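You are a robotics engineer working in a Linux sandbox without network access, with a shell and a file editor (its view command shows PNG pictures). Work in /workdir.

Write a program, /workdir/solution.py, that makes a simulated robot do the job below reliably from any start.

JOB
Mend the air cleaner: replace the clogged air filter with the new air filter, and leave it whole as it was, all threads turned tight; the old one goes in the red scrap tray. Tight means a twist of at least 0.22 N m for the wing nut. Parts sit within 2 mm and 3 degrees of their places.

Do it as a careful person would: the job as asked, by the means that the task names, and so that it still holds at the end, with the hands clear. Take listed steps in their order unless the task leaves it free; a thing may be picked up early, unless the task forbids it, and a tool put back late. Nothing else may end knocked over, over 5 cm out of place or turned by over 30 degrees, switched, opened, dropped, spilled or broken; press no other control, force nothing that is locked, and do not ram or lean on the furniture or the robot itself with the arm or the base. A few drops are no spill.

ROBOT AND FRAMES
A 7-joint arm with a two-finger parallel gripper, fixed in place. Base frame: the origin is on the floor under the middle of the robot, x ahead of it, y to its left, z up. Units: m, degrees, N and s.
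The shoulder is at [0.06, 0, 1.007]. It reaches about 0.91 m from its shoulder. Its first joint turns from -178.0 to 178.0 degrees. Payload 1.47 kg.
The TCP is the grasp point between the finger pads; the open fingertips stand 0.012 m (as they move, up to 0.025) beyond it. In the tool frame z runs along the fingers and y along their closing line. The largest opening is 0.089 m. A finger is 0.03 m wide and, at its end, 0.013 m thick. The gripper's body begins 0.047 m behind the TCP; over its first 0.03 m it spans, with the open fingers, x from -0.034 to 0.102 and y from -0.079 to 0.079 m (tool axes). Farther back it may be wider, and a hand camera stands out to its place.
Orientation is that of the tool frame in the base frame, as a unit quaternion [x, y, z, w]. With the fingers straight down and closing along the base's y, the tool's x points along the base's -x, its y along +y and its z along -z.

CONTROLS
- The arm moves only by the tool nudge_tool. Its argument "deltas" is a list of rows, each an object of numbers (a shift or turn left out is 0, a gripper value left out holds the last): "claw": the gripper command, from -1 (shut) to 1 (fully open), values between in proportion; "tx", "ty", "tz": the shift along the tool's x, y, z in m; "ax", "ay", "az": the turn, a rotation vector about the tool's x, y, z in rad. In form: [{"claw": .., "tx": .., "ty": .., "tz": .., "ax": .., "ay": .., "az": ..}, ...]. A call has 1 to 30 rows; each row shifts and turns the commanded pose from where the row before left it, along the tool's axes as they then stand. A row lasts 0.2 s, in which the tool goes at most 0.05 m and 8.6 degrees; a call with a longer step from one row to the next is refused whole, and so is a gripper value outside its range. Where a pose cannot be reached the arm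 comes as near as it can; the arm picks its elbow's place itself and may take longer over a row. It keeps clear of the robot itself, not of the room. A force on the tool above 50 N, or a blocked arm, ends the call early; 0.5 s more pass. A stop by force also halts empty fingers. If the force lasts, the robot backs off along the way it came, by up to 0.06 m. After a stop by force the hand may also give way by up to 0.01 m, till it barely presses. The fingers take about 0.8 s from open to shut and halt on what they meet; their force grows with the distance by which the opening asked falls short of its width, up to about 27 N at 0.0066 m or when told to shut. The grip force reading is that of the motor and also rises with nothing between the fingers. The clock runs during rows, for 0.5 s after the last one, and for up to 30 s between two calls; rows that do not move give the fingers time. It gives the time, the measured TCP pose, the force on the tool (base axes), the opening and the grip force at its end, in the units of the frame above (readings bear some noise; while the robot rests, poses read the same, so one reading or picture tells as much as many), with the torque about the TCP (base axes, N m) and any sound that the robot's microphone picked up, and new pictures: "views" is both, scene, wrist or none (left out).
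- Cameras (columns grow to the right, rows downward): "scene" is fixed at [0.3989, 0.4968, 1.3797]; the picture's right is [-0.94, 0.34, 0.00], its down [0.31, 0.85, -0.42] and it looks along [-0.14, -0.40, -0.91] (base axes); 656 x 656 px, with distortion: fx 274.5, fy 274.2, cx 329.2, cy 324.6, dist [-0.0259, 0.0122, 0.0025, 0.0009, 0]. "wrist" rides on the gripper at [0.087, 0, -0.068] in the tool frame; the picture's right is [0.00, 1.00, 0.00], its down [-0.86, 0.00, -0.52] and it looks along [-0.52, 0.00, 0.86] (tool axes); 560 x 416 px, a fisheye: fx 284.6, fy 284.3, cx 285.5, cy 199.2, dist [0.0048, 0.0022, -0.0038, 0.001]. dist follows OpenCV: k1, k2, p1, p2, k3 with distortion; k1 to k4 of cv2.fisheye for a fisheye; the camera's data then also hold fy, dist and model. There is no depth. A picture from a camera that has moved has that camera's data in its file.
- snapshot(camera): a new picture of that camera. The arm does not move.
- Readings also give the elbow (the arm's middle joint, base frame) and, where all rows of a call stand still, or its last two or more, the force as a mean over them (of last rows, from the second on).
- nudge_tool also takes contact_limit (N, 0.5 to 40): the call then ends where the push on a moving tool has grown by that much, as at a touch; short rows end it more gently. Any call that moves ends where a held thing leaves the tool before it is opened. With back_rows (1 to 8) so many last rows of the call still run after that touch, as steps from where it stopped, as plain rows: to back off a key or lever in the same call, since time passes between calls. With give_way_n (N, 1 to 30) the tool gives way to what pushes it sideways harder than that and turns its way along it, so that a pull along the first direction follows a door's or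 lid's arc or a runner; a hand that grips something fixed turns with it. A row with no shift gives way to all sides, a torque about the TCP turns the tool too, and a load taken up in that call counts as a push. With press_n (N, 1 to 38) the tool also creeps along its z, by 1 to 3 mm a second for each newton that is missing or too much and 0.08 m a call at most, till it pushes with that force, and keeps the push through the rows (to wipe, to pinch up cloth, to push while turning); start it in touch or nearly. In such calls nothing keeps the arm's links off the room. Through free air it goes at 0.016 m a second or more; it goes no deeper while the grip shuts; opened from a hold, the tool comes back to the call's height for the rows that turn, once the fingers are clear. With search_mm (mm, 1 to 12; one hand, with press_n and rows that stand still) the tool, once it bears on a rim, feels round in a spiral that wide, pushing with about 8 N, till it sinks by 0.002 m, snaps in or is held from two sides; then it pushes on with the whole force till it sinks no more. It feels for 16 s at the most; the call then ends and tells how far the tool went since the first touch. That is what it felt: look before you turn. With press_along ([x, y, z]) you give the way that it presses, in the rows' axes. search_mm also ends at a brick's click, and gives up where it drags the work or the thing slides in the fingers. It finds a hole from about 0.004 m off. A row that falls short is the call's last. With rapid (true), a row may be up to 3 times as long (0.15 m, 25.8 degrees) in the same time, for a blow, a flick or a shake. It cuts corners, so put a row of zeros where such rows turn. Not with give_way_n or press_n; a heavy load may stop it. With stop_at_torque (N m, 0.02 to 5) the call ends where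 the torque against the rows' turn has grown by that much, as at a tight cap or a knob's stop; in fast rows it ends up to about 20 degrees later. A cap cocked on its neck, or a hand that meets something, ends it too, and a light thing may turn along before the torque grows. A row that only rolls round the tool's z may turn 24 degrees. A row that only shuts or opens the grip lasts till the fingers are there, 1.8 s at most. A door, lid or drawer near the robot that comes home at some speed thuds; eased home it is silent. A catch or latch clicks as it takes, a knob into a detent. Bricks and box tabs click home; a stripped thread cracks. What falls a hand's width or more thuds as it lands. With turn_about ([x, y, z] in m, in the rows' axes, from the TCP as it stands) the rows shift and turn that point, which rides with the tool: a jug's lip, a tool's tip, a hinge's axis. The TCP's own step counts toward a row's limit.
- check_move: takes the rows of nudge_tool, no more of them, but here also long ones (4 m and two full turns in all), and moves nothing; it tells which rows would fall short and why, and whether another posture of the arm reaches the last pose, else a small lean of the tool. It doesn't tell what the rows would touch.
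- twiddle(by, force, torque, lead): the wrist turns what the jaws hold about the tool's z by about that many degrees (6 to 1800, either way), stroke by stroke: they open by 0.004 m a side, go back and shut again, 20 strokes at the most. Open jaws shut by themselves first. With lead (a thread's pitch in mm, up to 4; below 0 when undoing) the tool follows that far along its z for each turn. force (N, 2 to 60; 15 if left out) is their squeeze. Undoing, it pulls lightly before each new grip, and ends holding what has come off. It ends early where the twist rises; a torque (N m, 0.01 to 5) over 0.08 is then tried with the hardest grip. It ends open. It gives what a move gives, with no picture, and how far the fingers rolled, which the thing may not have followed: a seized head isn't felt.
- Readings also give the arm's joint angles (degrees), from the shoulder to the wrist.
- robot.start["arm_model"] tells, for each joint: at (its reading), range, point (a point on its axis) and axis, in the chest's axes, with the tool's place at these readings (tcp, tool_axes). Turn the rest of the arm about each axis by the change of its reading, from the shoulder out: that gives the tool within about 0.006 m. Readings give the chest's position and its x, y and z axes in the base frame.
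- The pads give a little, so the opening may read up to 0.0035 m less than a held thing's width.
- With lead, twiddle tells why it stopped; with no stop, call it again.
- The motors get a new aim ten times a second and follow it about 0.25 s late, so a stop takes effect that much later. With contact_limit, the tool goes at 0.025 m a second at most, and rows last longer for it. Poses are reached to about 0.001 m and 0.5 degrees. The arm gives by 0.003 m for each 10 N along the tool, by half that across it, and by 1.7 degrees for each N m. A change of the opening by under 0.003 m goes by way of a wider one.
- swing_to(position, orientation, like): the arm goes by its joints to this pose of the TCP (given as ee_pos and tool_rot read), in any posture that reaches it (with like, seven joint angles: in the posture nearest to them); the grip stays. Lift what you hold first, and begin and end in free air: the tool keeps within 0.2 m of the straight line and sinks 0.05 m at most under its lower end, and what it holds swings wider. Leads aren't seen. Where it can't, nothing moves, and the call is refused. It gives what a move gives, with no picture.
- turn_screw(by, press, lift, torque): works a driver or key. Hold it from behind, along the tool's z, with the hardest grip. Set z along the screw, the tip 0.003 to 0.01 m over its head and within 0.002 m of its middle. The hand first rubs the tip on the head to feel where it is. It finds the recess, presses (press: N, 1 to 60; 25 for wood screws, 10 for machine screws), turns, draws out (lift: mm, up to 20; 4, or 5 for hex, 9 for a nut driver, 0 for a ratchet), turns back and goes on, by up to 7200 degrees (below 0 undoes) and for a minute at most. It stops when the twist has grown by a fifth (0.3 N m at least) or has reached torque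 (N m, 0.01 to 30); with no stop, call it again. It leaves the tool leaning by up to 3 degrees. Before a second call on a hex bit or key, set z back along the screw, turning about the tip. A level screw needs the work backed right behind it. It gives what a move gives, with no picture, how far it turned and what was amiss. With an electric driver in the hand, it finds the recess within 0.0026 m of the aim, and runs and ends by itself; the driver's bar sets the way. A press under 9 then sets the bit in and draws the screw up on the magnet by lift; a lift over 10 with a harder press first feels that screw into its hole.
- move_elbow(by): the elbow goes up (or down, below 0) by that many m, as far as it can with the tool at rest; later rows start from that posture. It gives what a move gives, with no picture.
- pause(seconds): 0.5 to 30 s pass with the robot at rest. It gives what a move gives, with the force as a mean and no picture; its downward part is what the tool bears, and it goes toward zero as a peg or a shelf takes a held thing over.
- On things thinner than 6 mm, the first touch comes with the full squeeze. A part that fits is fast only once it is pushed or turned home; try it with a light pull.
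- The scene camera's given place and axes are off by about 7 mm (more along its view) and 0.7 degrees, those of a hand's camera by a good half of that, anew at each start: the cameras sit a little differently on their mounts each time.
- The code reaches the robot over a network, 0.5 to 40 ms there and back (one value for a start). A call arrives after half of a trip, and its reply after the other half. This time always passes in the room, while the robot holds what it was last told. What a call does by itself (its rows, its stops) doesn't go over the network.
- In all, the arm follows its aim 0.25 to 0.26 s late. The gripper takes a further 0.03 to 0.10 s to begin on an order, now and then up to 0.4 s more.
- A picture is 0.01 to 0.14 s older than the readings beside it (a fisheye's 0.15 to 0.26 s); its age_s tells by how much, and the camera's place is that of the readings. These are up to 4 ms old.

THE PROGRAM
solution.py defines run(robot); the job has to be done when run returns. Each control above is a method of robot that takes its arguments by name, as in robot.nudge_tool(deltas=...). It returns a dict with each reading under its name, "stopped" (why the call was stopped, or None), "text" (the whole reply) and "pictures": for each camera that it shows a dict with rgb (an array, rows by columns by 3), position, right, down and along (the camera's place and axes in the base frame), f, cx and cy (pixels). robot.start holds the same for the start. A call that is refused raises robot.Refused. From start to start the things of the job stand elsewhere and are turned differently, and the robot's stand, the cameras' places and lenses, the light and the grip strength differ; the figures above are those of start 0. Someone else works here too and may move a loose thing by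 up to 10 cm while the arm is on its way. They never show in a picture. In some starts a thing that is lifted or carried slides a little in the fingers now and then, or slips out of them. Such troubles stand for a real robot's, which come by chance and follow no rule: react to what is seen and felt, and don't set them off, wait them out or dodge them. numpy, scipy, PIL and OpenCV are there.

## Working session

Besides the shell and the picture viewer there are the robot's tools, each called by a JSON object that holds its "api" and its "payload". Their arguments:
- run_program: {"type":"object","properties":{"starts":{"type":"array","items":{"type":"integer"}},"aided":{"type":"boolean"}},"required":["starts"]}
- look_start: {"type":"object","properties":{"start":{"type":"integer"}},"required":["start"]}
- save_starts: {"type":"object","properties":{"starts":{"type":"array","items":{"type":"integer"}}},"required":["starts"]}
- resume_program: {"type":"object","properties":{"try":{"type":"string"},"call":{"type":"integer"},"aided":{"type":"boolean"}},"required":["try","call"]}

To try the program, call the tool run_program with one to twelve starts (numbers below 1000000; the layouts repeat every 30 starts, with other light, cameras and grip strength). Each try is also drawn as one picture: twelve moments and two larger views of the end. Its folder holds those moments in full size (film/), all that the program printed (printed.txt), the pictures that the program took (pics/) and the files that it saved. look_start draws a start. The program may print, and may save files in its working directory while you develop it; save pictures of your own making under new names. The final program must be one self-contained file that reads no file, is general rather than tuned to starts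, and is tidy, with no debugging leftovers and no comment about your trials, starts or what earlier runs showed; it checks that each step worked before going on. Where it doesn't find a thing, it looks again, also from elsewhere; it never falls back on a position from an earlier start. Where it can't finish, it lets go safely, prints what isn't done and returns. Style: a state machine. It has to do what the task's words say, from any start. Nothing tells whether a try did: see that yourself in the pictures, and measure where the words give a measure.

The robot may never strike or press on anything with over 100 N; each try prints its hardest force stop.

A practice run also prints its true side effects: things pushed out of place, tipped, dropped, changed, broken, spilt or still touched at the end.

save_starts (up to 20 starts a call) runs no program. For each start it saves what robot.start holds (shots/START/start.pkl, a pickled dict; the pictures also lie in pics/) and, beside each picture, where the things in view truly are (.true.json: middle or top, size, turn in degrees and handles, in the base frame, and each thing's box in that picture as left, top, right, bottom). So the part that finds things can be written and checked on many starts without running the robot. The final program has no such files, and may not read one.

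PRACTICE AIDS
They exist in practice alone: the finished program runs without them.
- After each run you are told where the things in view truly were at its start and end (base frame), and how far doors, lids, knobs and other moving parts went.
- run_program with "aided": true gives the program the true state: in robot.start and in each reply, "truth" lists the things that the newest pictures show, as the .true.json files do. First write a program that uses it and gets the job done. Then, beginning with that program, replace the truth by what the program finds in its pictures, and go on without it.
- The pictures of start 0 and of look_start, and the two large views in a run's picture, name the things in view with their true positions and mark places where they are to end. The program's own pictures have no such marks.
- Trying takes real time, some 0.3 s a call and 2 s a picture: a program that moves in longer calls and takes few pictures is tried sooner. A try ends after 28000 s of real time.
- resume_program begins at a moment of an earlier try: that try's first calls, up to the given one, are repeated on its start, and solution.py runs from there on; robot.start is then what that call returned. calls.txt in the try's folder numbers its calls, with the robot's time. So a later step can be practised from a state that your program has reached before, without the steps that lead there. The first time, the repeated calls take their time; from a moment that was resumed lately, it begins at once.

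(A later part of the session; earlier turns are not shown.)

```bash
cd /workdir; cat src/00_head.py src/10_geom.py src/17_parts.py
```

```text
"""Replace the air cleaner's clogged filter with the new one and close the cleaner again."""

from collections import Counter
from dataclasses import dataclass
from functools import cached_property
from itertools import combinations, product

import cv2
import numpy as np
from scipy import ndimage
from scipy.spatial.transform import Rotation

BENCH_Z = 0.74
TRAY_X, TRAY_Y, TRAY_H, TRAY_FLOOR = 0.0625, 0.08, 0.032, 0.744
PLATE_X, PLATE_Y, PLATE_H = 0.0755, 0.0645, 0.007
FILTER_R, FILTER_BORE, FILTER_H, CAP_H = 0.0292, 0.015, 0.07, 0.005
COVER_R, KNOB_R, ROOF_H, COVER_H = 0.052, 0.019, 0.040, 0.055
HUB_R, HUB_H, WING_R, NUT_H = 0.0072, 0.0098, 0.0188, 0.018
STUD_TOP, PITCH = 0.848, 0.001
TIGHT = 0.38
FULL_GAP = 0.089
CARRY_Z, NUT_CARRY_Z = 0.94, 0.905
LEAN_COST = 0.00001
# ---------------------------------------------------------------- geometry

UP = np.array([0.0, 0.0, 1.0])


def wrap(deg, period=360.0):
    return (deg + period / 2) % period - period / 2


def heading(deg):
    return np.array([np.cos(np.radians(deg)), np.sin(np.radians(deg)), 0.0])


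def azimuth(v):
    return float(np.degrees(np.arctan2(v[1], v[0])))


def turn(axis, deg):
    return Rotation.from_rotvec(np.asarray(axis, float) * np.radians(deg)).as_matrix()


def at(xy, z):
    return np.array([xy[0], xy[1], z], float)


def unit(v):
    return v / np.linalg.norm(v, axis=-1, keepdims=True)


def flat(a, b):
    return float(np.hypot(a[0] - b[0], a[1] - b[1]))


def down(az, lean=0.0):
    """Fingers down, the hand's camera toward azimuth az; lean tips the fingers toward that side."""
    x = heading(az)
    return np.column_stack([x, np.cross(-UP, x), -UP]) @ turn([0, 1, 0], lean)


def tips(gap):
    """How far the fingertips stand beyond the TCP."""
    return float(np.interp(gap, [0.0, 0.04, 0.06, FULL_GAP], [0.0245, 0.024, 0.021, 0.012]))


def ring(radius, z, n=48):
    """Points and tangents of a circle about the z axis."""
    t = np.linspace(0, 2 * np.pi, n, endpoint=False)
    return (np.column_stack([radius * np.cos(t), radius * np.sin(t), np.full(n, z)]),
            np.column_stack([-np.sin(t), np.cos(t), np.zeros(n)]))


class View:
    """A picture and its camera; mount is a correction (shift, rotation vector) in the camera's axes."""

    def __init__(self, picture, mount=None, fingers=()):
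        self.picture = picture
        self.rgb = np.asarray(picture["rgb"], np.float32)
        self.focal = np.array([picture["f"], picture.get("fy", picture["f"])], float)
        self.middle = np.array([picture["cx"], picture["cy"]], float)
        self.dist = np.asarray(picture.get("dist", np.zeros(5)), float)
        self.fisheye = picture.get("model") == "fisheye"
        self.given = Rotation.from_matrix(np.column_stack([picture[k] for k in ("right", "down", "along")])).as_matrix()
        self.fingers = list(fingers)
        self.marks = None
        self.remount(np.zeros(6) if mount is None else mount)

    def remount(self, mount):
        self.origin = np.asarray(self.picture["position"], float) + self.given @ mount[:3]
        self.axes = self.given @ Rotation.from_rotvec(mount[3:]).as_matrix()

    def project(self, points):
        q = (np.asarray(points, float) - self.origin) @ self.axes
        k = self.dist
        if self.fisheye:
            r = np.hypot(q[..., 0], q[..., 1]) + 1e-12
            t = np.minimum(np.arctan2(r, q[..., 2]), 1.6)
            s = t * t
            xy = q[..., :2] * (t * (1 + s * (k[0] + s * (k[1] + s * (k[2] + s * k[3])))) / r)[..., None]
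        else:
            a, b = np.moveaxis(np.clip(q[..., :2] / np.maximum(q[..., 2:], 1e-6), -3, 3), -1, 0)
            s = a * a + b * b
            g = 1 + s * (k[0] + s * (k[1] + s * k[4]))
            xy = np.stack([a * g + 2 * k[2] * a * b + k[3] * (s + 2 * a * a),
                           b * g + k[2] * (s + 2 * b * b) + 2 * k[3] * a * b], -1)
        return xy * self.focal + self.middle

    def shows(self, points, hiders=(), margin=2):
        """Which of the points lie in the picture, clear of the hand and of the hiders."""
        uv = self.project(points)
        seen = ((uv > margin) & (uv < np.array(self.rgb.shape[1::-1]) - 1 - margin)).all(-1)
        for solid in self.fingers + list(hiders):
            seen[seen] = ~covered(self, points[seen], solid)
        return seen

    def beside(self, solids):
        """An image that is zero where the solids show, and one elsewhere."""
        image = np.ones(self.rgb.shape[:2], np.uint8)
        for solid in solids:
            uv = self.project((solid[:, None] + solid).reshape(-1, 3) / 2)
            cv2.fillConvexPoly(image, cv2.convexHull(np.round(uv).astype(np.int32)), 0)
        return cv2.erode(image, np.ones((5, 5), np.uint8))

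    def sample(self, image, points):
        return pick(image, self.project(points))

    @cached_property
    def tint(self):
        """Red and blue against green, as logarithms, which shade leaves unchanged."""
        log = np.log(cv2.GaussianBlur(self.rgb, (0, 0), 0.8) + 8.0)
        return np.dstack([log[..., 0] - log[..., 1], log[..., 2] - log[..., 1]])

    @cached_property
    def red(self):
        return ramp(self.tint[..., 0] - 0.5 * np.abs(self.tint[..., 1]), 0.3, 0.5)

    @cached_property
    def blue(self):
        return ramp(self.tint[..., 1] - 0.5 * self.tint[..., 0], 0.2, 0.45)

    @cached_property
    def brass(self):
        """Yellow metal, with the small patches of glare on it."""
        yellow = ramp(-self.tint[..., 1], 0.27, 0.5) * ramp(-self.tint[..., 0], -0.55, -0.4)
        glare = ramp(self.rgb[..., 1], 190, 225)
        glare -= cv2.dilate(without_lines(glare, 15), disc(9))
        return np.maximum(yellow, glare * cv2.dilate(yellow, disc(25)))

    def blend(self, weights):
        """A mix of the channels over the brightness around."""
        around = cv2.GaussianBlur(self.rgb.mean(2), (0, 0), 6.0) + 10.0
        return cv2.GaussianBlur(self.rgb @ np.float32(weights), (0, 0), 0.6) / around

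    @cached_property
    def blueness(self):
        return self.blend([-0.6, -0.4, 1.0])

    @cached_property
    def warmth(self):
        return self.blend([0.7, 0.3, -1.0])

    @cached_property
    def redness(self):
        return self.blend([1.0, -0.8, -0.2])

    @cached_property
    def shades(self):
        """Brightness and blueness together, for edges between dull colours."""
        return np.dstack([self.blend([0.33, 0.33, 0.33]), 3 * self.blueness])

    @cached_property
    def dark(self):
        return ramp(-self.shades[..., 0], -0.75, -0.45)


def ramp(values, low, high):
    return np.clip((values - low) / (high - low), 0, 1).astype(np.float32)


def disc(width):
    return cv2.getStructuringElement(cv2.MORPH_ELLIPSE, (width, width))


def without_lines(image, width):
    return cv2.morphologyEx(image, cv2.MORPH_OPEN, disc(width))


def pick(image, uv):
    """Bilinear samples of an image at an array of pixel places; zero outside of it."""
    uv = np.asarray(uv, np.float32)
    count = uv.size // 2
    padded = np.zeros((-(-count // 1024) * 1024, 2), np.float32)
    padded[:count] = uv.reshape(-1, 2)
    out = cv2.remap(image, padded.reshape(-1, 1024, 2), None, cv2.INTER_LINEAR)
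    return out.reshape(-1, *image.shape[2:])[:count].reshape(uv.shape[:-1] + image.shape[2:])


class Grid:
    """A level grid of cells about a middle, with its columns along azimuth yaw."""

    def __init__(self, middle, half, cell, yaw=0.0):
        self.middle, self.cell, self.rot = at(middle, 0), cell, turn(UP, yaw)
        self.half = int(round(half / cell))
        steps = np.arange(-self.half, self.half + 1) * cell
        self.x, self.y = np.meshgrid(steps, steps)

    def points(self, z):
        return np.dstack([self.x, self.y, np.full_like(self.x, z)]) @ self.rot.T + self.middle

    def place(self, column, row, z):
        return self.rot @ [(column - self.half) * self.cell, (row - self.half) * self.cell, z] + self.middle

    def index(self, points):
        return ((np.asarray(points) - self.middle) @ self.rot)[..., :2] / self.cell + self.half


WING = np.array([(x, y, z) for y in (-0.00175, 0.00175)
                 for x, z in ((0.006, 0.0015), (0.0183, 0.011), (WING_R, 0.0168), (0.0136, NUT_H), (0.006, 0.0092))])
NUT_SOLIDS = [turned((HUB_R - 0.0002, 0), (HUB_R, HUB_H)), WING, WING * [-1, -1, 1]]
DOME = turned((COVER_R, 0), (COVER_R, 0.006), (0.048, 0.033), (0.0425, ROOF_H))
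KNOB = turned((KNOB_R + 0.001, ROOF_H), (KNOB_R - 0.001, COVER_H))
PIPE = box((-0.016, 0.016), (0.04, 0.085), (0.005, 0.04))
HOUSING = [turned((0.055, 0.005), (0.055, 0.06), (0.046, 0.088)), turned((0.022, 0.088), (0.022, 0.121)), PIPE]
TRAY = ([box((-TRAY_X, TRAY_X), (-TRAY_Y, TRAY_Y), (0, TRAY_FLOOR - BENCH_Z))]
        + [box((x, 0.95 * x), (-TRAY_Y, TRAY_Y), (0, TRAY_H)) for x in (-TRAY_X, TRAY_X)]
        + [box((-TRAY_X, TRAY_X), (y, 0.96 * y), (0, TRAY_H)) for y in (-TRAY_Y, TRAY_Y)])
RIM = box((-TRAY_X, TRAY_X), (-TRAY_Y, TRAY_Y), [TRAY_H])
SLAB = box((-PLATE_X, PLATE_X), (-PLATE_Y, PLATE_Y), (0, PLATE_H))
BASE = [SLAB, turned((0.054, 0), (0.054, 0.047)), PIPE, turned((0.003, 0), (0.003, STUD_TOP - BENCH_Z))]
BARREL = turned((FILTER_R, 0), (FILTER_R, FILTER_H))

PLATE = (Trace("blueness", [SLAB], HOUSING),)
TUB = (Trace("redness", [np.vstack([RIM, RIM * [0.955, 0.96, 0]])], slack=1.5),)
NUT = (Trace("warmth", NUT_SOLIDS),)
COVER = (Trace("shades", [DOME, KNOB], slack=1.7),
         Trace("shades", [turned((0.0425, ROOF_H))], [KNOB], slack=1.7),
         Trace("shades", [turned((KNOB_R - 0.001, COVER_H))], slack=1.7),
         Trace("shades", [turned((0.0035, COVER_H))], slack=1.7))
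FILTER = (Trace("redness", [turned((FILTER_R, FILTER_H - CAP_H), (FILTER_R, FILTER_H))]),
          Trace("redness", [turned((FILTER_R, 0), (FILTER_R, CAP_H))], [turned((FILTER_R, CAP_H), (FILTER_R, FILTER_H))]))


@dataclass(eq=False)
class Grip:
    """A way to hold a part. Leans are those of the hand against the part's axis."""

    width: float
    opening: float
    floor: float                # from the part's foot up to the fingertips
    leans: tuple = (0, 90)
    across: int = None          # the part's axis that the fingers close along, where it is not round
    misfit: float = 8.0         # how far the closing line may be off
    beside: float = 0.0         # from the fingers' middle to the part's axis
    corner: float = 0.009       # from the pad's middle to where a leaning pad takes the part

    def meeting(self, lean):
        """The height on the part's axis, and the point in the tool's axes, that come together."""
        sine, cosine = np.sin(np.radians(lean)), np.cos(np.radians(lean))
        aside, deeper = self.corner * np.clip(3.3 * sine, -1, 1), 0.006 * sine ** 2
        return (self.floor + (0.015 - abs(aside)) * abs(sine) + deeper * cosine,
                np.array([-aside, self.beside, tips(self.width) - deeper]))

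    def offset(self, az, lean):
        """From the foot of a standing part to the TCP."""
        height, pad = self.meeting(lean)
        return height * UP - down(az, lean) @ pad


@dataclass(eq=False)
class Kind:
    """A loose thing."""

    name: str
    solids: list
    traces: tuple = ()
    least: float = 0.0          # the share of its outline that must agree with a picture
    seat: float = 0.0           # the height of its foot on the cleaner
    rests: tuple = ()           # the tilts at which it lies still, each with its play and the cost of leaving it so
    grips: tuple = ()           # the first is the usual one

    @property
    def grip(self):
        return self.grips[0]

    @property
    def shape(self):
        return NUT_SOLIDS if self is WING_NUT else self.solids

    @cached_property
    def radius(self):
        return self.solids[0][:, 0].max()

    @cached_property
    def middle(self):
        return UP * np.vstack(self.solids)[:, 2].max() / 2

    def toll(self, upright, lean):
        """What it costs to let go of the part at one lean of the hand, if it is upright at another."""
        offs = [(abs(abs(upright - lean) - tilt), play, cost) for tilt, play, cost in self.rests]
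        return LEAN_COST * lean ** 2 + min(cost + 0.0005 * off + 0.005 * max(off - play, 0) for off, play, cost in offs)


BY_WINGS = Grip(0.0035, 0.016, HUB_H + 0.0007, (0, 50), across=1, misfit=20)
BY_WING_TIPS = Grip(0.0035, 0.052, 0.007, (0, 180), across=0, misfit=90)
BY_KNOB = Grip(0.037, 0.060, ROOF_H + 0.0015)
BY_RIM = tuple(Grip(0.006, 0.034, bite, leans, beside=side * 0.05, corner=-0.009)
               for side in (-1, 1) for bite, leans in ((0.006, (120, 140)), (0.013, (140, 180))))
BY_BARREL = Grip(0.0567, 0.074, 0.042, (0, 120))

WING_NUT = Kind("wing nut", [turned((WING_R, 0), (WING_R, NUT_H))], NUT, 0.65, 0.842, [(0, 25, 0)], (BY_WINGS, BY_WING_TIPS))
LID = Kind("cover", [DOME, KNOB], COVER, 0.56, 0.787, [(0, 45, 0), (180, 20, 0.25)], (BY_KNOB, *BY_RIM))
NEW_FILTER = Kind("new filter", [BARREL], FILTER, 0.55, 0.754, [(0, 22, 0), (90, 5, 0.08)], (BY_BARREL,))
OLD_FILTER = Kind("clogged filter", [BARREL], FILTER, 0.45, 0.754, [(0, 45, 0), (90, 45, 0)], (BY_BARREL,))
SCRAP_TRAY = Kind("scrap tray", TRAY, TUB, 0.75)
```

```bash
cd /workdir; cat src/30_bench.py src/50_arm.py
```

```text
# ---------------------------------------------------------------- the bench

class Bench:
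    """A chart of the bench around the cleaner: where it is bare, and what stands in the hand's way."""

    CELL = 0.005
    BOARD_SLOPE, BOARD_H, BOARD_BACK, STRANGER_H = 2.0, 0.27, 0.36, 0.135

    def __init__(self, axis, yaw):
        self.grid = Grid(axis, 0.48, self.CELL, yaw)
        self.points = self.grid.points(BENCH_Z)
        self.like, self.unlike = np.zeros((2, *self.grid.x.shape))
        self.things = {}

    def put(self, name, solids, pose):
        self.things[name] = [solid @ turn(UP, pose[2]).T + at(pose, BENCH_Z) for solid in solids]

    def solids(self, but=None):
        return [solid for name, solids in self.things.items() if name != but for solid in solids]

    def tint(self, view):
        """The picture's tint and its brightness as a third channel, counted from those of the bench."""
        x, y = self.grid.x, self.grid.y
        known = self.bare() if self.like.any() else (np.hypot(x, y) < 0.14) & (y < 0.06)
        points = self.points[known]
        points = points[view.shows(points, self.solids())]
        tint = np.dstack([view.tint, np.log(view.rgb[..., 1] + 8.0)])
        usual = np.median(view.sample(tint, points) if len(points) else tint.reshape(-1, 3), 0)
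        return cv2.GaussianBlur(tint, (0, 0), 1.5) - usual

    def mark(self, kind, view):
        """Gives the view an image of the patches that have the colour of a part."""
        red, blue, light = np.moveaxis(self.tint(view), -1, 0)
        if kind is WING_NUT:
            view.marks = view.brass * view.beside(self.things.get(NEW_FILTER, []))
        elif kind is NEW_FILTER:
            view.marks = np.maximum(view.brass, view.red * view.beside(self.things[SCRAP_TRAY])) * ramp(light, -1.0, -0.6)
        elif kind is OLD_FILTER:
            brown = ramp(red, 0.08, 0.16) * ramp(-red, -0.8, -0.65) * ramp(blue, -0.45, -0.3) * ramp(0.6 * red - light, 0.22, 0.45)
            view.marks = without_lines(brown, 5)
        else:
            grey = ramp(blue, 0.025, 0.06) * ramp(-blue, -0.3, -0.2) * ramp(-red, -0.14, -0.08) * ramp(light, -1.0, -0.7)
            view.marks = without_lines(grey, 9)

    def chart(self, views):
        tints = [self.tint(view) for view in views]
        self.like, self.unlike = np.zeros((2, *self.grid.x.shape))
        for view, tint in zip(views, tints):
            seen = view.shows(self.points, self.solids())
            seen &= np.linalg.norm(view.project(self.points) - view.middle, axis=-1) < 0.95 * view.focal[0]
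            red, blue, _ = np.moveaxis(view.sample(tint, self.points), -1, 0)
            like = (abs(red + 0.8 * blue) < 0.04 + 0.1 * np.maximum(red - blue, 0)) & (abs(red - blue - 0.12) < 0.2)
            self.like += seen & like
            self.unlike += seen & ~like

    def bare(self):
        bare = ndimage.median_filter(self.like > 0.7 * self.unlike, 3)
        labels = ndimage.label(ndimage.binary_opening(bare, iterations=2))[0]
        return ndimage.binary_propagation(labels == np.argmax(np.bincount(labels[labels > 0])), mask=bare)

    def top(self):
        """The cells of the bench's top, bare or not."""
        cells = np.argwhere(self.bare())[:, ::-1].astype(np.int32)
        return cv2.fillConvexPoly(np.zeros(self.like.shape, np.uint8), cv2.convexHull(cells), 1) > 0

    def holds(self, places):
        """Whether places lie over the open bench, the cleaner or the tray."""
        own = self.bare() | (self.footprints(self.solids()) > 0)
        near = ndimage.distance_transform_edt(~own) * self.CELL < 0.045
        return pick((near & self.top()).astype(np.float32), self.grid.index(places)) > 0.5

    def footprints(self, solids):
        heights = np.zeros(self.like.shape)
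        for solid in solids:
            corners = cv2.convexHull(np.round(self.grid.index(solid) * 16).astype(np.int32))
            mask = cv2.fillConvexPoly(np.zeros(heights.shape, np.uint8), corners, 1, shift=4)
            heights = np.maximum(heights, mask * (solid[:, 2].max() - BENCH_Z))
        return heights

    def unknown(self):
        return ndimage.binary_opening((self.unlike > 0) & ~self.bare(), iterations=2)

    def strangers(self):
        """The cells around things on the bench that belong to other work."""
        return ndimage.binary_dilation(self.unknown() & self.top() & (self.grid.x < -0.3), iterations=5)

    def heights(self, but=None):
        """How high things stand in each cell. Unknown ground behind the cleaner counts as a leaning board."""
        behind = self.unknown() & (self.grid.y > 0.07) & (self.grid.y < self.BOARD_BACK)
        board = behind * np.minimum(np.cumsum(behind, 0) * self.CELL * self.BOARD_SLOPE, self.BOARD_H)
        return np.maximum.reduce([board, self.strangers() * self.STRANGER_H, self.footprints(self.solids(but))])

    def room(self, heights):
        """A function that gives the distance of points from things of these heights; inside of one it is below zero."""
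        free = (np.arange(70) + 0.5) * self.CELL > heights[..., None]
        distance = np.where(free, ndimage.distance_transform_edt(free) - 0.5, 0.5 - ndimage.distance_transform_cdt(~free)) * self.CELL

        def measure(points):
            cells = np.concatenate([self.grid.index(points)[..., ::-1], (points[..., 2:] - BENCH_Z) / self.CELL - 0.5], -1)
            return ndimage.map_coordinates(distance, np.moveaxis(cells, -1, 0), order=1, mode="nearest")
        return measure

    def free_spots(self, radius, but=None):
        """Places where a disc of that radius stands on bare bench, and the margin around it at each."""
        free = self.bare() & (self.heights(but) == 0)
        margin = (ndimage.distance_transform_edt(free) - 0.5) * self.CELL - radius
        near = (np.hypot(self.grid.x, self.grid.y) < 0.3) & (self.grid.y < 0.08)
        chosen = ((margin > 0.003) & near)[::2, ::2]
        return self.points[::2, ::2][chosen], margin[::2, ::2][chosen]


# ---------------------------------------------------------------- the arm

WRIST_BACK, WRIST_SIDE = 0.247, 0.076
UPPER_ARM, FOREARM, FOREARM_R, ELBOW_BULGE = 0.298, 0.351, 0.05, 0.045
EASY_SPAN, FULL_SPAN = 0.620, 0.634
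MAX_ROLL = 145.0


class Trouble(Exception):
    """A step did not work as planned."""


class Slip(Trouble):
    """A held part has left the fingers."""


class Cramped(Trouble):
    """The hand has no room at a fallen part."""


PALM = np.vstack([box(np.linspace(-0.034, 0.102, 7), np.linspace(-0.079, 0.079, 7), [-0.047]), box([0.12], (-0.03, 0.03), [-0.06]),
                  *(ring(0.06, z, 8)[0] for z in (-0.13, -0.2, -0.26))])


def finger_points(gap):
    """Points on the open fingers, in the tool's axes."""
    return np.vstack([box(np.linspace(-0.015, 0.015, 5), (-gap / 2 - out, gap / 2 + out), [z])
                      for out, z in ((0.0, tips(gap)), (0.007, tips(gap)), (0.013, tips(gap)), (0.018, 0.0), (0.04, -0.025))])


class Arm:
    """Moves given as a point, the azimuth of the camera's side of the hand, and a lean toward that side."""

    def __init__(self, robot):
        self.robot = robot
        self.now = robot.start
        self.mount = np.zeros(6)
        self.shoulder = np.array(robot.start["chest position"]) + robot.start["arm_model"]["point"][1]

    @property
    def pos(self):
        return np.array(self.now["ee_pos"], float)

    @property
    def rot(self):
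        return Rotation.from_quat(self.now["tool_rot"]).as_matrix()

    @property
    def az(self):
        return azimuth(self.rot[:, 1]) + 90.0

    @property
    def lean(self):
        return float(np.degrees(np.arcsin(self.rot[2, 0])))

    @property
    def gap(self):
        return self.now["finger_gap"]

    def bearing(self, point):
        v = np.asarray(point)[..., :2] - self.shoulder[:2]
        return np.degrees(np.arctan2(v[..., 1], v[..., 0]))

    def roll_at(self, point, az):
        """About the reading of the last joint in this pose."""
        return wrap(self.bearing(point) - az)

    def wrist(self, point, az, lean):
        """Where the wrist is in this pose."""
        axis = down(az, lean)[:, 2]
        v = self.shoulder - point
        return point - WRIST_BACK * axis + WRIST_SIDE * unit(v - (v @ axis)[..., None] * axis)

    def span(self, point, az, lean):
        return np.linalg.norm(self.wrist(point, az, lean) - self.shoulder, axis=-1)

    def links(self, point, az, lean):
        """Points along the forearm in this pose, with the elbow up, and under the bulge of the elbow."""
        wrist = self.wrist(point, az, lean)
        back, span = unit(self.shoulder - wrist), self.span(point, az, lean)[..., None]
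        cosine = np.clip((FOREARM ** 2 + span ** 2 - UPPER_ARM ** 2) / (2 * FOREARM * span), -1, 1)
        elbow = wrist + FOREARM * (cosine * back + np.sqrt(1 - cosine ** 2) * unit(UP - back[..., 2:] * back))
        return np.stack([wrist + part * (elbow - wrist) for part in np.linspace(0, 0.75, 7)]
                        + [elbow + part * (self.shoulder - elbow) - ELBOW_BULGE * UP for part in (0, 0.2)], -2)

    def least_lean(self, point, az):
        leans = sorted(np.arange(-30.0, 31.0, 2.0), key=abs)
        return min(leans, key=lambda lean: max(self.span(point, az, lean), FULL_SPAN))

    def within_reach(self, point, az, lean):
        """The point, drawn toward the shoulder as far as the arm needs."""
        for _ in range(100):
            if self.span(point, az, lean) <= FULL_SPAN:
                break
            point = point - 0.003 * heading(self.bearing(point))
        return point

    def call(self, control, **arguments):
        self.now = getattr(self.robot, control)(**arguments)
        return self.now["stopped"]

    def rows(self, rows, **options):
        for first in range(0, len(rows), 30):
            stopped = self.call("nudge_tool", deltas=rows[first:first + 30], **options)
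            if stopped and "left the tool" in stopped:
                raise Slip("a part slipped out of the fingers")
            if stopped:
                return stopped
        return None

    def turn_to(self, point, az):
        """The change of azimuth to this pose that keeps the last joint in its range."""
        roll = self.roll_at(self.pos, self.az)
        roll += 360 * round((self.now["joint angles"][6] - roll) / 360)
        if abs(wrap(az - self.az)) < 8:
            return wrap(az - self.az)
        return wrap(self.bearing(point) - self.bearing(self.pos)) - (self.roll_at(point, az) - roll)

    def line(self, point, az, lean, step):
        start, az0, lean0, change = self.pos, self.az, self.lean, self.turn_to(point, az)
        count = int(max(np.linalg.norm(point - start) / step, np.hypot(change, lean - lean0) / 7.5)) + 1
        rows, here, rot = [], start, self.rot
        for part in np.arange(1, count + 1) / count:
            there, angles = start + (point - start) * part, (az0 + change * part, lean0 + (lean - lean0) * part)
            if part < 1 and np.hypot(change, lean - lean0) > 10:
                there = self.within_reach(there, *angles)
            aim = down(*angles)
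            values = np.r_[rot.T @ (there - here), Rotation.from_matrix(rot.T @ aim).as_rotvec()]
            rows.append(dict(zip(("tx", "ty", "tz", "ax", "ay", "az"), map(float, values))))
            here, rot = there, aim
        return rows

    def go(self, point, az=None, lean=None, step=0.03):
        """Goes in a straight line through free air."""
        az, lean = self.az if az is None else az, self.lean if lean is None else lean
        for _ in range(2):
            stopped = self.rows(self.line(point, az, lean, step) + [{}] * 2)
            if stopped:
                raise Trouble(stopped)
            if np.linalg.norm(self.pos - point) < 0.006 and abs(wrap(self.az - az)) < 3:
                return
        raise Trouble("the arm fell short of its aim")

    def settle(self, point, az, lean, within=0.0006):
        """Goes to a pose nearby and takes up the play of the joints with small shifts."""
        if np.linalg.norm(self.pos - point) > 0.002 or max(abs(wrap(self.az - az)), abs(self.lean - lean)) > 0.7:
            self.go(point, az, lean)
        for _ in range(4):
            if flat(self.pos, point) < within and abs(self.pos[2] - point[2]) < within + 0.0003:
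                return
            shift = 0.6 * self.rot.T @ (point - self.pos)
            self.rows([dict(zip(("tx", "ty", "tz"), map(float, shift))), {}, {}])

    def feel(self, point, az, lean, force, step=0.002):
        """Goes slowly toward a point and tells whether it met something on the way."""
        return bool(self.rows(self.line(point, az, lean, step), contact_limit=force))

    def roll(self, deg, step=22.5, **options):
        """Rolls the hand, clockwise from above."""
        count = int(np.ceil(abs(deg) / step))
        return self.rows([{"az": float(np.radians(deg) / count)}] * count + [{}], **options)

    def swing(self, point, az, lean):
        """Goes by the joints into a posture with the elbow up."""
        like = [self.bearing(point), 10, 0, 85, 0, 85, self.roll_at(point, az)]
        stopped = self.call("swing_to", position=[float(v) for v in point], like=[float(v) for v in like],
                            orientation=[float(v) for v in Rotation.from_matrix(down(az, lean)).as_quat()])
        if stopped:
            raise Trouble(stopped)

    def open(self, gap):
        self.rows([{"claw": 2 * gap / FULL_GAP - 1}, {}])

    def shut(self):
        self.rows([{"claw": -1.0}, {}, {}])

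    def weight(self):
        """The mean downward force on the tool at rest."""
        self.call("pause", seconds=0.5)
        return -self.now.get("mean force", self.now["contact_force"])[2]

    def twist(self):
        """The mean torque against a clockwise roll."""
        readings = []
        for _ in range(4):
            self.call("pause", seconds=0.5)
            readings.append(self.now["ft_torque"][2])
        return float(np.mean(readings))

    def look(self):
        """A picture of the hand's camera, taken once the arm is at rest."""
        self.call("nudge_tool", deltas=[{}], views="wrist")
        half = self.gap / 2
        hand = [box((-0.04, 0.05), (-0.08, 0.08), (-0.06, -0.047))]
        for side in (-1, 1):
            hand.append(box((-0.016, 0.016), (side * (half - 0.001), side * (half + 0.016)), (-0.03, tips(self.gap) + 0.001)))
            hand.append(box((-0.02, 0.02), (side * (half + 0.004), side * (half + 0.04)), (-0.047, -0.018)))
        return View(self.now["pictures"]["wrist"], self.mount, [solid @ self.rot.T + self.pos for solid in hand])
```

```bash
cd /workdir; cat src/15_fit.py src/20_find.py src/25_fallen.py; cat dev/mk.sh dev/mki.sh dev/ev.sh dev/f.sh
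```

```text
# ---------------------------------------------------------------- outlines

def box(x, y, z):
    return np.array([(a, b, c) for a in x for b in y for c in z], float)


def turned(*profile):
    """The corners of a round solid from its (radius, height) pairs."""
    return np.vstack([ring(radius, z)[0] for radius, z in profile])


def hull(view, solid):
    """The corners of a convex solid that make its outline, and their places in a pinhole picture."""
    q = (solid - view.origin) @ view.axes
    xy = q[:, :2] / np.maximum(q[:, 2:], 1e-3)
    order = cv2.convexHull((xy * 1000).astype(np.float32), returnPoints=False)[:, 0]
    return solid[order], xy[order]


def covered(view, points, solid):
    q = (points - view.origin) @ view.axes
    xy = q[:, :2] / np.maximum(q[:, 2:], 1e-3)
    corners = hull(view, solid)[1]
    inward = (np.vstack([corners[1:], corners[:1]]) - corners)[:, ::-1] * [-1, 1]
    return (xy @ inward.T > (corners * inward).sum(1)).all(1)


def outline(view, solids, hiders=(), spacing=2.0):
    """Points and tangents of the outline of a group of convex solids, where no hider covers it."""
    points, tangents = [], []
    for solid in solids:
        corners = hull(view, solid)[0]
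        corners = np.vstack([corners, corners[:1]])
        run = np.r_[0, np.cumsum(np.linalg.norm(np.diff(view.project(corners), axis=0), axis=1) + 1e-9)]
        stops = np.linspace(0, run[-1], int(np.clip(run[-1] / spacing, 8, 160)), endpoint=False) + 0.01
        side = np.searchsorted(run, stops) - 1
        along = corners[side + 1] - corners[side]
        here = corners[side] + along * ((stops - run[side]) / np.diff(run)[side])[:, None]
        keep = np.ones(len(here), bool)
        for other in solids:
            keep &= other is solid or ~covered(view, here, other)
        points.append(here[keep])
        tangents.append(unit(along[keep]))
    points, tangents = np.vstack(points), np.vstack(tangents)
    keep = view.shows(points, hiders, 8)
    return points[keep], tangents[keep]


def across(view, points, tangents):
    """The pixels of outline points and the outward normals there."""
    uv = view.project(points)
    along = view.project(points + 1e-4 * tangents) - uv
    return uv, along[:, ::-1] * [1, -1] / (np.linalg.norm(along, axis=1, keepdims=True) + 1e-12)


def edge_marks(view, image, points, tangents, reach):
    """The steepest fall of the image across each outline point: pixel, outward normal, steepness.

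    In an image of several channels any change counts as a fall.
    """
    uv, normal = across(view, points, tangents)
    along = normal[:, ::-1] * [-1, 1]
    steps = np.arange(-reach - 1.0, reach + 1.25, 0.5)
    line = uv[:, None] + normal[:, None] * steps[:, None]
    profile = sum(pick(image, line + side * along[:, None]) for side in (-1, 0, 1)) / 3
    fall = profile[:, :-2] - profile[:, 2:]
    fall = np.linalg.norm(fall, axis=2) if fall.ndim == 3 else fall
    best = np.argmax((fall * (1 - 0.4 * (steps[1:-1] / (reach + 0.5)) ** 2))[:, 1:-1], 1) + 1
    before, peak, after = (fall[np.arange(len(best)), best + k] for k in (-1, 0, 1))
    shift = np.clip(0.5 * (before - after) / np.minimum(before - 2 * peak + after, -1e-6), -1, 1)
    return uv + normal * (steps[best + 1] + 0.5 * shift)[:, None], normal, np.maximum(peak, 0)


def fit(place, sights, guess, spread, reaches):
    """Fits the outlines of parts to their pictures; gives the values and the share of the outlines that agrees.

    sights are (view, part) pairs, a part being a tuple of traces; place(values, view, part) gives the part's turn and shift.
    """
    guess, spread = np.asarray(guess, float), np.asarray(spread, float)
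    scaled = np.zeros(len(guess))

    def misses(scaled, marks):
        poses = [place(guess + scaled * spread, view, part) for view, part, *_ in marks]
        return np.concatenate([((view.project(local @ rot.T + shift) - uv) * normal).sum(1)
                               for (rot, shift), (view, _, local, uv, normal, *_) in zip(poses, marks)])

    for reach in reaches:
        marks = []
        for view, part in sights:
            rot, shift = place(guess + scaled * spread, view, part)
            for trace in part:
                points, tangents = trace.seen(view, rot, shift)
                if len(points):
                    edges = edge_marks(view, getattr(view, trace.image), points, tangents, max(reach, int(2 * trace.slack)))
                    marks.append((view, part, (points - shift) @ rot, *edges, np.full(len(points), trace.slack)))
        if not marks:
            return guess, 0.0
        steepness, slack = np.hstack([mark[-2:] for mark in marks])
        miss, weight = misses(scaled, marks), np.minimum(steepness / 0.12, 1)
        slopes = np.column_stack([(misses(scaled + nudge, marks) - miss) / 1e-3 for nudge in 1e-3 * np.eye(len(guess))])
        step = np.zeros(len(guess))
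        for _ in range(20):
            trusted = slopes.T * weight ** 2 / (1 + ((miss + slopes @ step) / max(reach / 4, 0.5)) ** 2)
            step = -np.linalg.solve(trusted @ slopes + np.eye(len(guess)), trusted @ miss + scaled)
        scaled += step
    agrees = (np.abs(misses(scaled, marks)) < slack) & (weight > 0.35)
    return guess + scaled * spread, float(agrees.sum() / max(len(agrees), 30 * sum(len(part) for _, part in sights)))


@dataclass(eq=False)
class Trace:
    """The common outline of some convex solids, as it shows in one of a view's images."""

    image: str
    solids: list
    hiders: tuple = ()
    slack: float = 1.0          # by how many pixels the edge may be off

    def seen(self, view, rot, shift):
        solids, hiders = ([solid @ rot.T + shift for solid in group] for group in (self.solids, self.hiders))
        return outline(view, solids, hiders)


# ---------------------------------------------------------------- finding things

def peaks(view, votes, z, middle, half, cell, shape, yaws=(0.0,), count=3, apart=0.03):
    """The best places of a flat shape at height z, as (score, place, yaw).

    votes is an image from 0 to 1; shape(x, y) gives masks, each with the weight of its mean vote.
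    """
    grid, stencil = Grid(middle, half, cell), Grid((0, 0), 0.125, cell)
    points = grid.points(z)
    seen = view.shows(points).astype(np.float32)
    level = np.dstack([view.sample(votes, points) * seen, seen])

    def mean_vote(mask):
        total, share = cv2.split(cv2.filter2D(level, -1, mask / mask.sum(), borderType=cv2.BORDER_CONSTANT))
        return total / np.maximum(share, 0.5)

    scores = []
    for yaw in yaws:
        local = stencil.points(0.0) @ turn(UP, yaw)
        scores.append(sum(weight * mean_vote(mask) for weight, mask in shape(local[..., 0], local[..., 1])))
    best, which = np.max(scores, 0), np.argmax(scores, 0)
    found = []
    for _ in range(count):
        row, column = np.unravel_index(np.argmax(best), best.shape)
        found.append((float(best[row, column]), grid.place(column, row, BENCH_Z), float(yaws[which[row, column]])))
        best[np.hypot(grid.x - grid.x[row, column], grid.y - grid.y[row, column]) < apart] = -1
    return found


def tray_shape(x, y):
    out = np.maximum(abs(x) - TRAY_X, abs(y) - TRAY_Y)
    return (1.0, out < 0), (-0.6, (out > 0.003) & (out < 0.02))


def plate_shape(x, y):
    out = np.maximum(abs(x) - PLATE_X, abs(y) - PLATE_Y)
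    return (1.0, (out < 0) & (out > -0.015)), (-1.0, (out > 0) & (out < 0.015)), (-0.3, np.hypot(x, y) < 0.03)


def ring_shape(x, y):
    r = np.hypot(x, y)
    return (1.0, (r > FILTER_BORE) & (r < FILTER_R)), (-0.5, r < FILTER_BORE - 0.003), (-0.5, abs(r - FILTER_R - 0.005) < 0.004)


def hole_shape(x, y):
    r = np.hypot(x, y)
    return (1.0, r < 0.003), (-4.0, (r > 0.006) & (r < 0.015))


def nut_shape(x, y):
    r = np.hypot(x, y)
    wings = (r < WING_R) & (abs(y) < 0.003)
    return (0.8, r < HUB_R), (0.3, wings), (-1.0, (r > HUB_R + 0.005) & (r < WING_R) & (abs(y) > 0.006)), (-2.0, abs(r - WING_R - 0.009) < 0.004)


def find_trays(view, middle, half, count=1):
    return peaks(view, view.red, BENCH_Z + TRAY_H - 0.004, middle, half, 0.005, tray_shape, np.arange(0, 180, 6.0), count, 0.15)


def standing(z):
    return lambda values, view, part: (turn(UP, values[2]), at(values, z))


def best_standing(view, part, guesses, z, least):
    """Of the guesses (x, y, yaw), refined, the one whose outline agrees best, if by at least that share."""
    fits = [fit(standing(z), [(view, part)], guess, [0.01, 0.01, 15], (8, 4, 2)) for guess in guesses]
    pose, agrees = max(fits, key=lambda f: f[1], default=(None, 0.0))
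    return pose if agrees >= least else None


def find_cleaner(view, tray):
    """The cleaner's place and yaw, with its plate's long side toward the tray."""
    guesses = []
    for _, place, yaw in peaks(view, view.blue, BENCH_Z + PLATE_H, tray, 0.4, 0.003, plate_shape, np.arange(0, 180, 4.0)):
        toward = azimuth(tray - place)
        if 0.12 < flat(place, tray) < 0.34:
            guesses += [[place[0], place[1], toward + wrap(yaw + side - toward, 180)] for side in (0, 90)]
    return best_standing(view, PLATE, guesses, BENCH_Z, 0.5)


def find_part(kind, view, bench, around, half):
    """The place and yaw of a thing that stands on the bench near a point, or None."""
    if kind is SCRAP_TRAY:
        score, place, yaw = find_trays(view, around, half)[0]
        whole = score > 0.8 and view.shows(RIM @ turn(UP, yaw).T + place).sum() >= 3
        return best_standing(view, kind.traces, [[place[0], place[1], yaw]], BENCH_Z, kind.least) if whole else None
    if kind is WING_NUT:
        spots = peaks(view, view.brass, BENCH_Z + HUB_H, around, half, 0.002, nut_shape, np.arange(0, 180, 15.0), 4)
    elif kind is LID:
        spots = peaks(view, view.dark, BENCH_Z + COVER_H, around, half, 0.0015, hole_shape, count=5)
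    else:
        spots = peaks(view, view.red, BENCH_Z + FILTER_H, around, half, 0.002, ring_shape)
    guesses = [[place[0], place[1], yaw] for score, place, yaw in spots if score > 0.25 and bench.holds(place)]
    return best_standing(view, kind.traces, guesses, BENCH_Z, kind.least)


def find_standing(kind, views, bench, around):
    """The place and yaw of a part that stands on the bench, if two of the views agree on it."""
    poses = [find_part(kind, view, bench, around, 0.2) for view in views]
    return next((a for a, b in combinations([pose for pose in poses if pose is not None], 2) if flat(a, b) < 0.004), None)


def find_on_axis(kind, view, axis):
    """The height and the yaw at which a part shows on the cleaner's axis, or None."""
    def place(values, *_):
        return turn(UP, values[1]), at(axis + values[2] * view.axes[:, 0], values[0])

    starts = product([0.003], range(0, 180, 30)) if kind is WING_NUT else product((0, 0.008, 0.018), [0])
    traces = kind.traces[:1] if kind.traces is FILTER else kind.traces
    fits = [fit(place, [(view, traces)], [kind.seat + up, yaw, 0], [0.004, 15, 0.0005], (8, 4, 2)) for up, yaw in starts]
    values, agrees = max(fits, key=lambda f: f[1])
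    return values[:2] if agrees > 0.5 and abs(values[2]) < 0.002 else None


def blobs(views, bench, around, radius, count=3):
    """The places in space where the views agree best on a marked patch of about that radius."""
    grid = Grid(around, 0.35, 0.005)
    ground = grid.points(BENCH_Z)
    ground = ground[bench.holds(ground) & (pick(np.float32(bench.strangers()), bench.grid.index(ground)) < 0.5)]
    points = (ground + np.arange(0.005, 0.15, 0.005)[:, None, None] * UP).reshape(-1, 3)
    score = np.zeros(len(points))
    for view in views:
        size = view.focal[0] * radius / 0.3
        patch = cv2.GaussianBlur(view.marks, (0, 0), 0.6 * size) - cv2.GaussianBlur(view.marks, (0, 0), 1.5 * size)
        score += np.sqrt(np.maximum(view.sample(patch, points), 0))
    score /= 1 + (np.linalg.norm((points - around)[:, :2], axis=1) / 0.3) ** 2
    found = []
    for _ in range(count):
        found.append(points[np.argmax(score)])
        score[np.linalg.norm(points - found[-1], axis=1) < radius + 0.02] = 0
    return found


def attitudes(kind):
    """Turns that cover the ways in which a part can lie."""
    tilts = (0, 45, 90) if kind.traces is FILTER else (0, 45, 90, 135, 180)
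    spins = (0, 45, 90, 135) if kind is WING_NUT else (0,)
    return [turn(heading(az), tilt) @ turn(UP, spin)
            for tilt in tilts for az in (range(0, 360, 45) if tilt % 180 else (0,)) for spin in spins]


def squared(rot):
    """The nearest turn that leaves a part's axis plumb or level."""
    tilt = np.degrees(np.arccos(np.clip(rot[2, 2], -1, 1)))
    return turn(heading(azimuth(rot[:, 2]) + 90), -wrap(tilt, 90)) @ rot


def likeness(kind, views, rot, middle):
    """How well the marks fill the part's outline in that pose and end at it. One of several views may be blocked."""
    total = shown = 0.0
    for view in views:
        points, tangents = Trace("marks", kind.shape).seen(view, rot, middle - rot @ kind.middle)
        if len(points) > 8:
            uv, normal = across(view, points, tangents)
            depth = np.array([1.0, 2.0, 4.0])[:, None, None] * normal
            total += (pick(view.marks, uv - depth) - pick(view.marks, uv + depth)).sum() / (3 * max(len(points), 30))
            shown += min(len(points) / 30, 1)
    return total / max(shown, 0.75 * len(views))


def find_fallen(kind, views, bench, around):
    """The turn and the foot of a part that lies anyhow near a point, or None."""
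    for view in views:
        bench.mark(kind, view)
    sights = [(view, (Trace("marks", kind.shape),)) for view in views]

    def lowered(rot, middle):
        return rot, at(middle, BENCH_Z - (body @ rot[2]).min())

    def refined(rot, middle, reaches, on_bench=False, tilting=0.4):
        def pose(values):
            free = Rotation.from_rotvec(values[3:]).as_matrix() @ rot, values[:3]
            return lowered(*free) if on_bench else free

        def place(values, *_):
            turned_to, middle = pose(values)
            return turned_to, middle - turned_to @ kind.middle

        return pose(fit(place, sights, [*middle, 0, 0, 0], [0.01] * 3 + [tilting, tilting, 0.4], reaches)[0])

    def merit(rot, middle):
        corners = body @ rot.T + middle
        return likeness(kind, views, rot, middle) - 8 * abs(min(max(room(corners).min(), 0), corners[:, 2].min() - BENCH_Z))

    def ranked(poses, count):
        return sorted(poses, key=lambda pose: -merit(*pose))[:count]

    room, body = bench.room(bench.footprints(bench.solids(kind))), np.vstack(kind.shape) - kind.middle
    radius, reach = (0.01, 5) if kind is WING_NUT else (kind.radius, 12)
    poses = []
    for middle in blobs(views, bench, around, radius):
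        poses += ranked([(rot, middle) for rot in attitudes(kind)], 10)
        poses += ranked([lowered(rot, middle) for rot in attitudes(kind)], 4)
    poses = ranked([refined(*pose, (reach, reach, reach / 2)) for pose in poses], 5)
    free = ranked([refined(*pose, (reach / 2, 3, 2), on_bench) for pose in poses for on_bench in (False, True)], 1)[0]
    level = refined(squared(free[0]), free[1], (reach / 2, 3, 2), True, tilting=0.0)
    rot, middle = level if level[0][:, 2] @ free[0][:, 2] > 0.94 and merit(*level) > merit(*free) - 0.05 else free
    return rot, middle - rot @ kind.middle, merit(rot, middle)
#!/bin/bash
cd /workdir; cat src/*.py dev/wrap.py > solution.py; python3 -m pyflakes solution.py 2>/dev/null | grep -v "redefinition" | head; python3 -c "import ast;ast.parse(open('solution.py').read())"
#!/bin/bash
# mki.sh SEED 'DROPS dict'
cd /workdir; (cat src/*.py dev/wrap.py; echo "SEED=$1"; echo "DROPS=$2"; cat dev/inject.py) > solution.py; python3 -c "import ast;ast.parse(open('solution.py').read())"
#!/bin/bash
# ev.sh run : events
awk '/^[0-9]+ t=/{n=$1} /^DROP|FOUND|RESCUE|LETGO|PRINT|Error|Traceback/{print n, $0} /TRUE/{if($NF>8)print n,$0}' runs/$1/log.txt | sed -E 's/ +/ /g; s/; the commanded pose.*//' | cut -c1-${2:-130}
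#!/bin/bash
awk -v a=$2 -v b=$3 '/^[0-9]+ t=/{n=$1} n>=a&&n<=b' runs/$1/log.txt | grep -E "^[0-9]|HELD|${5:-HELD}" | sed -E "s/ ff=[0-9.]+//; s/\{'views': 'wrist'\}//; s/'contact_limit'/cl/; s/stopped in //; s/t=[0-9.]+ //; s/ Tz=-?0\.0[0-9]?//; s/([0-9]+) [a-z_]+\//\1 /; s/; the commanded.*//; s/the force on the tool changed.*/touch/; s/ +/ /g" | cut -c1-${4:-170}
```

```bash
cd /workdir; ls runs | grep 039; cat dev/wrap.py | head -120; cat /tmp/t43.py
```

```text
039_start100
039_start101
039_start106
039_start107
039_start108
039_start109
039_start110
039_start111
039_start96
039_start98


# ---- development logging
import pickle as _pk, traceback as _tb, inspect as _ins, time as _time
_log=open('log.txt','w'); _views=[]; _n=[0]; _truth={}
def _say(*a): print(*a,file=_log,flush=True)
def _f(v,k=1e3,d=1): return '['+' '.join(f'{x*k:.{d}f}' for x in v)+']'
def _stack(): return '/'.join(f.function for f in _ins.stack(0)[2:12][::-1] if f.function not in('run','rows','call','<module>','_call','_run_code','_run_module_code','run_path','_run_module_as_main','_look','_fit','<listcomp>','_lift2','_rel2','_carry2'))
_c=Arm.call
def _call(self,control,**k):
    r=_c(self,control,**k); n=self.now; _n[0]+=1
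    d=k.get('deltas'); o={a:b for a,b in k.items() if a not in('deltas','position','orientation','like')}
    _say(f"{_n[0]+1} t={n['t']} {_stack()} {len(d) if d else control} {o or ''} p={_f(self.pos)} az={wrap(self.az):.1f} L={self.lean:.1f} gap={self.gap*1e3:.1f} ff={n['finger_force']} F={_f(n.get('mean force',n['contact_force']),1)} Tz={n['ft_torque'][2]} q3={n['joint angles'][2]:.0f} q7={n['joint angles'][6]:.0f}",('STOP '+r[:90]) if r else '', ('HEARD '+str(n['heard'])) if n.get('heard') else '')
    if n.get('truth') and k.get('views'):
        for t in n['truth']:
            if t['name'] in('wing nut','air cleaner cover','new air filter','clogged air filter','red scrap tray'):
                s=(tuple(t['centre']),t['yaw'],t['tilt'])
                rel=self.rot.T@(np.array(t['centre'])-self.pos); held=np.linalg.norm(rel)<.05 and n['finger_force']>5
                if _truth.get(t['name'])!=s: _truth[t['name']]=s; _say('   HELD' if held else '   TRUE',t['name'],_f(rel) if held else _f(t['centre'],d=0),'yaw',t['yaw'],'tilt',t['tilt'])
    return r
Arm.call=_call
_l=Arm.look
def _look(self):
    v=_l(self); _views.append(dict(call=_n[0]+1,where=_stack(),picture=v.picture,fingers=v.fingers,mount=self.mount,pos=self.pos,rot=self.rot,gap=self.gap,truth=self.now.get('truth'))); return v
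Arm.look=_look
_fit0=fit
def fit(place,sights,guess,spread,reaches):
    x,q=_fit0(place,sights,guess,spread,reaches)
    if q>.3 and 'find_fallen' not in _stack(): _say('   fit','/'.join(_stack().split('/')[-2:]),np.round(x,4).tolist(),round(q,2))
    return x,q
_ff=find_fallen
def find_fallen(kind,views,bench,around):
    r=_ff(kind,views,bench,around); c=r[1]+r[0]@kind.middle
    for d in _views[-3:]: d['drop']=(kind.name,around,{getattr(k,'name',k):s for k,s in bench.things.items()})
    _say('   FOUND',kind.name,_f(c,d=0),'tilt',round(np.degrees(np.arccos(np.clip(r[0][2,2],-1,1)))),'toward',round(azimuth(r[0][:,2])),'merit',round(r[2],2),'from axis',round(flat(c,bench.grid.middle)*1e3)); return r
_lift=Handler.lift
def _lift2(self):
    h=self.hold
    if h.fallen: _say('   RESCUE',h.kind.name,'grip',h.kind.grips.index(h.grip),'against',round(h.lean),'lean',round(self.arm.lean),'gap',round(self.arm.gap*1e3,1))
    return _lift(self)
Handler.lift=_lift2
_rel=Handler.release
def _rel2(self):
    if self.hold.fallen: _say('   LETGO lean',round(self.arm.lean),'of',round(self.hold.lean))
    return _rel(self)
Handler.release=_rel2
_print=print
def print(*a,**k):
    if 'file' not in k: _say('   PRINT',*a)
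    if 'file' in k or not ('test drop' in a[0]): _print(*a,**k)
def run(robot):
    job=Job(robot)
    try: job.run()
    except Exception: _say(_tb.format_exc()); print(_tb.format_exc()[-400:])
    finally:
        for v in _views: v['picture']={k:x for k,x in v['picture'].items() if k!='rgb'}
        _pk.dump(dict(views=_views,cleaner=job.cleaner,mount=job.arm.mount,bench=job.hands and (job.hands.bench.like,job.hands.bench.unlike)),open('log.pkl','wb'))
exec(open('/workdir/dev/pv.py').read()); exec(open('/workdir/src/50_arm.py').read()); exec(open('/workdir/src/60_hands.py').read())
def setup(r):
    L=pickle.load(open(f'{r}/log.pkl','rb')); b=mkbench(L)
    a=Arm.__new__(Arm); a.shoulder=np.array([0.06,0,1.007])
    h=Handler(a,at(L['cleaner'],0),b); T={}
    for d in L['views']:
        for t in d['truth'] or []: T.setdefault(t['name'],t)
    for k,n in((SCRAP_TRAY,'red scrap tray'),(NEW_FILTER,'new air filter')): h.note(k,np.array([*T[n]['centre'][:2],T[n]['yaw']]))
    b.put('cleaner',BASE+[BARREL+.014*UP],L['cleaner'])
    return h
if __name__=='__main__':
  for r in sys.argv[1:]:
    h=setup(r); out=[]
    for side in (0,1):
        g=BY_RIM[2*side]; ht,pad=g.meeting(128); h.hold=Hold(LID,g,pad-ht*down(0,128)[2],128,True)
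        f,az,l=h.parking(LID); out.append((((f-h.axis)@h.bench.grid.rot)[:2].round(2).tolist(),int(wrap(az-h.bench.grid.rot[0,0]*0-azimuth(h.bench.grid.rot[:,0]))),int(l)))
    print(r[-2:],((h.arm.shoulder-h.axis)@h.bench.grid.rot)[:2].round(2),out,flush=True)
```

```bash
cd /workdir; for r in $(ls runs | grep -E "039.*(107|109)"); do echo == $r; bash dev/ev.sh $r 150 | head -30; done
```

```text
== 039_start107
117 DROP ('wing nut', False) 116
117 PRINT unscrew: test drop
205 PRINT fit_filter: the new filter does not stay in place
212 FOUND new filter [384 586 775] tilt 0 toward -38 merit 0.43 from axis 213
220 RESCUE new filter grip 0 against 0 lean 0 gap 56.8
229 LETGO lean 0 of 0
332 DROP ('wing nut', True) 58
332 PRINT start_nut: test drop
365 PRINT start_nut: the fingers struck something at the wing nut
372 TRUE air cleaner cover [444 373 834] yaw -93.0 tilt 24
376 FOUND wing nut [360 430 749] tilt 0 toward 26 merit 0.76 from axis 91
384 RESCUE wing nut grip 1 against -20 lean -20 gap 38.0
394 LETGO lean -20 of -20
424 TRUE air cleaner cover [446 372 835] yaw -94.0 tilt 27
444 TRUE air cleaner cover [430 366 833] yaw -97.0 tilt 24
461 TRUE air cleaner cover [420 381 833] yaw -98.0 tilt 24
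478 TRUE air cleaner cover [420 380 833] yaw -110.0 tilt 24
495 TRUE air cleaner cover [422 387 833] yaw -112.0 tilt 24
534 TRUE air cleaner cover [436 395 833] yaw -114.0 tilt 24
548 PRINT start_nut: the wing nut does not take the thread
549 TRUE air cleaner cover [458 385 829] yaw 134.0 tilt 24
605 TRUE air cleaner cover [458 380 828] yaw 82.0 tilt 24
619 TRUE air cleaner cover [458 383 828] yaw 56.0 tilt 24
633 TRUE air cleaner cover [457 377 829] yaw -8.0 tilt 24
648 TRUE air cleaner cover [461 371 825] yaw -32.0 tilt 27
662 TRUE new air filter [442 378 793] yaw 105.0 tilt 9
662 TRUE air cleaner cover [461 367 823] yaw -39.0 tilt 28
677 TRUE new air filter [442 378 793] yaw 104.0 tilt 9
695 PRINT start_nut: the wing nut does not take the thread
696 TRUE new air filter [441 377 793] yaw 104.0 tilt 9
== 039_start109
128 DROP ('wing nut', False) 60
128 PRINT unscrew: test drop
299 DROP ('wing nut', True) 67
299 PRINT start_nut: test drop
358 PRINT start_nut: the wing nut does not stay in place
375 FOUND wing nut [560 -410 749] tilt 109 toward 65 merit 0.62 from axis 76
383 RESCUE wing nut grip 1 against -10 lean -10 gap 3.1
386 TRUE air cleaner cover [494 -470 825] yaw -141.0 tilt 42
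393 LETGO lean -10 of -10
456 TRUE air cleaner cover [501 -476 825] yaw -169.0 tilt 42
471 TRUE air cleaner cover [510 -476 825] yaw -167.0 tilt 42
486 TRUE air cleaner cover [514 -473 826] yaw 178.0 tilt 41
503 TRUE air cleaner cover [516 -472 826] yaw 136.0 tilt 42
522 TRUE air cleaner cover [515 -473 826] yaw 82.0 tilt 42
541 TRUE air cleaner cover [509 -476 825] yaw 30.0 tilt 42
559 PRINT start_nut: the wing nut does not take the thread
560 TRUE air cleaner cover [495 -471 825] yaw -66.0 tilt 42
594 PRINT start_nut: a part slipped out of the fingers
655 TRUE air cleaner cover [501 -476 826] yaw -86.0 tilt 42
672 TRUE air cleaner cover [509 -476 826] yaw -108.0 tilt 42
689 TRUE air cleaner cover [515 -472 825] yaw -120.0 tilt 42
706 TRUE air cleaner cover [518 -469 825] yaw -132.0 tilt 42
723 TRUE air cleaner cover [517 -470 825] yaw -171.0 tilt 42
742 TRUE air cleaner cover [516 -472 825] yaw 130.0 tilt 42
760 PRINT start_nut: the wing nut does not take the thread
761 TRUE air cleaner cover [517 -471 825] yaw 86.0 tilt 42
763 PRINT park: a part slipped out of the fingers
807 TRUE air cleaner cover [519 -464 825] yaw 74.0 tilt 42
826 TRUE air cleaner cover [519 -461 826] yaw 49.0 tilt 41
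843 TRUE air cleaner cover [514 -453 826] yaw 17.0 tilt 41
```

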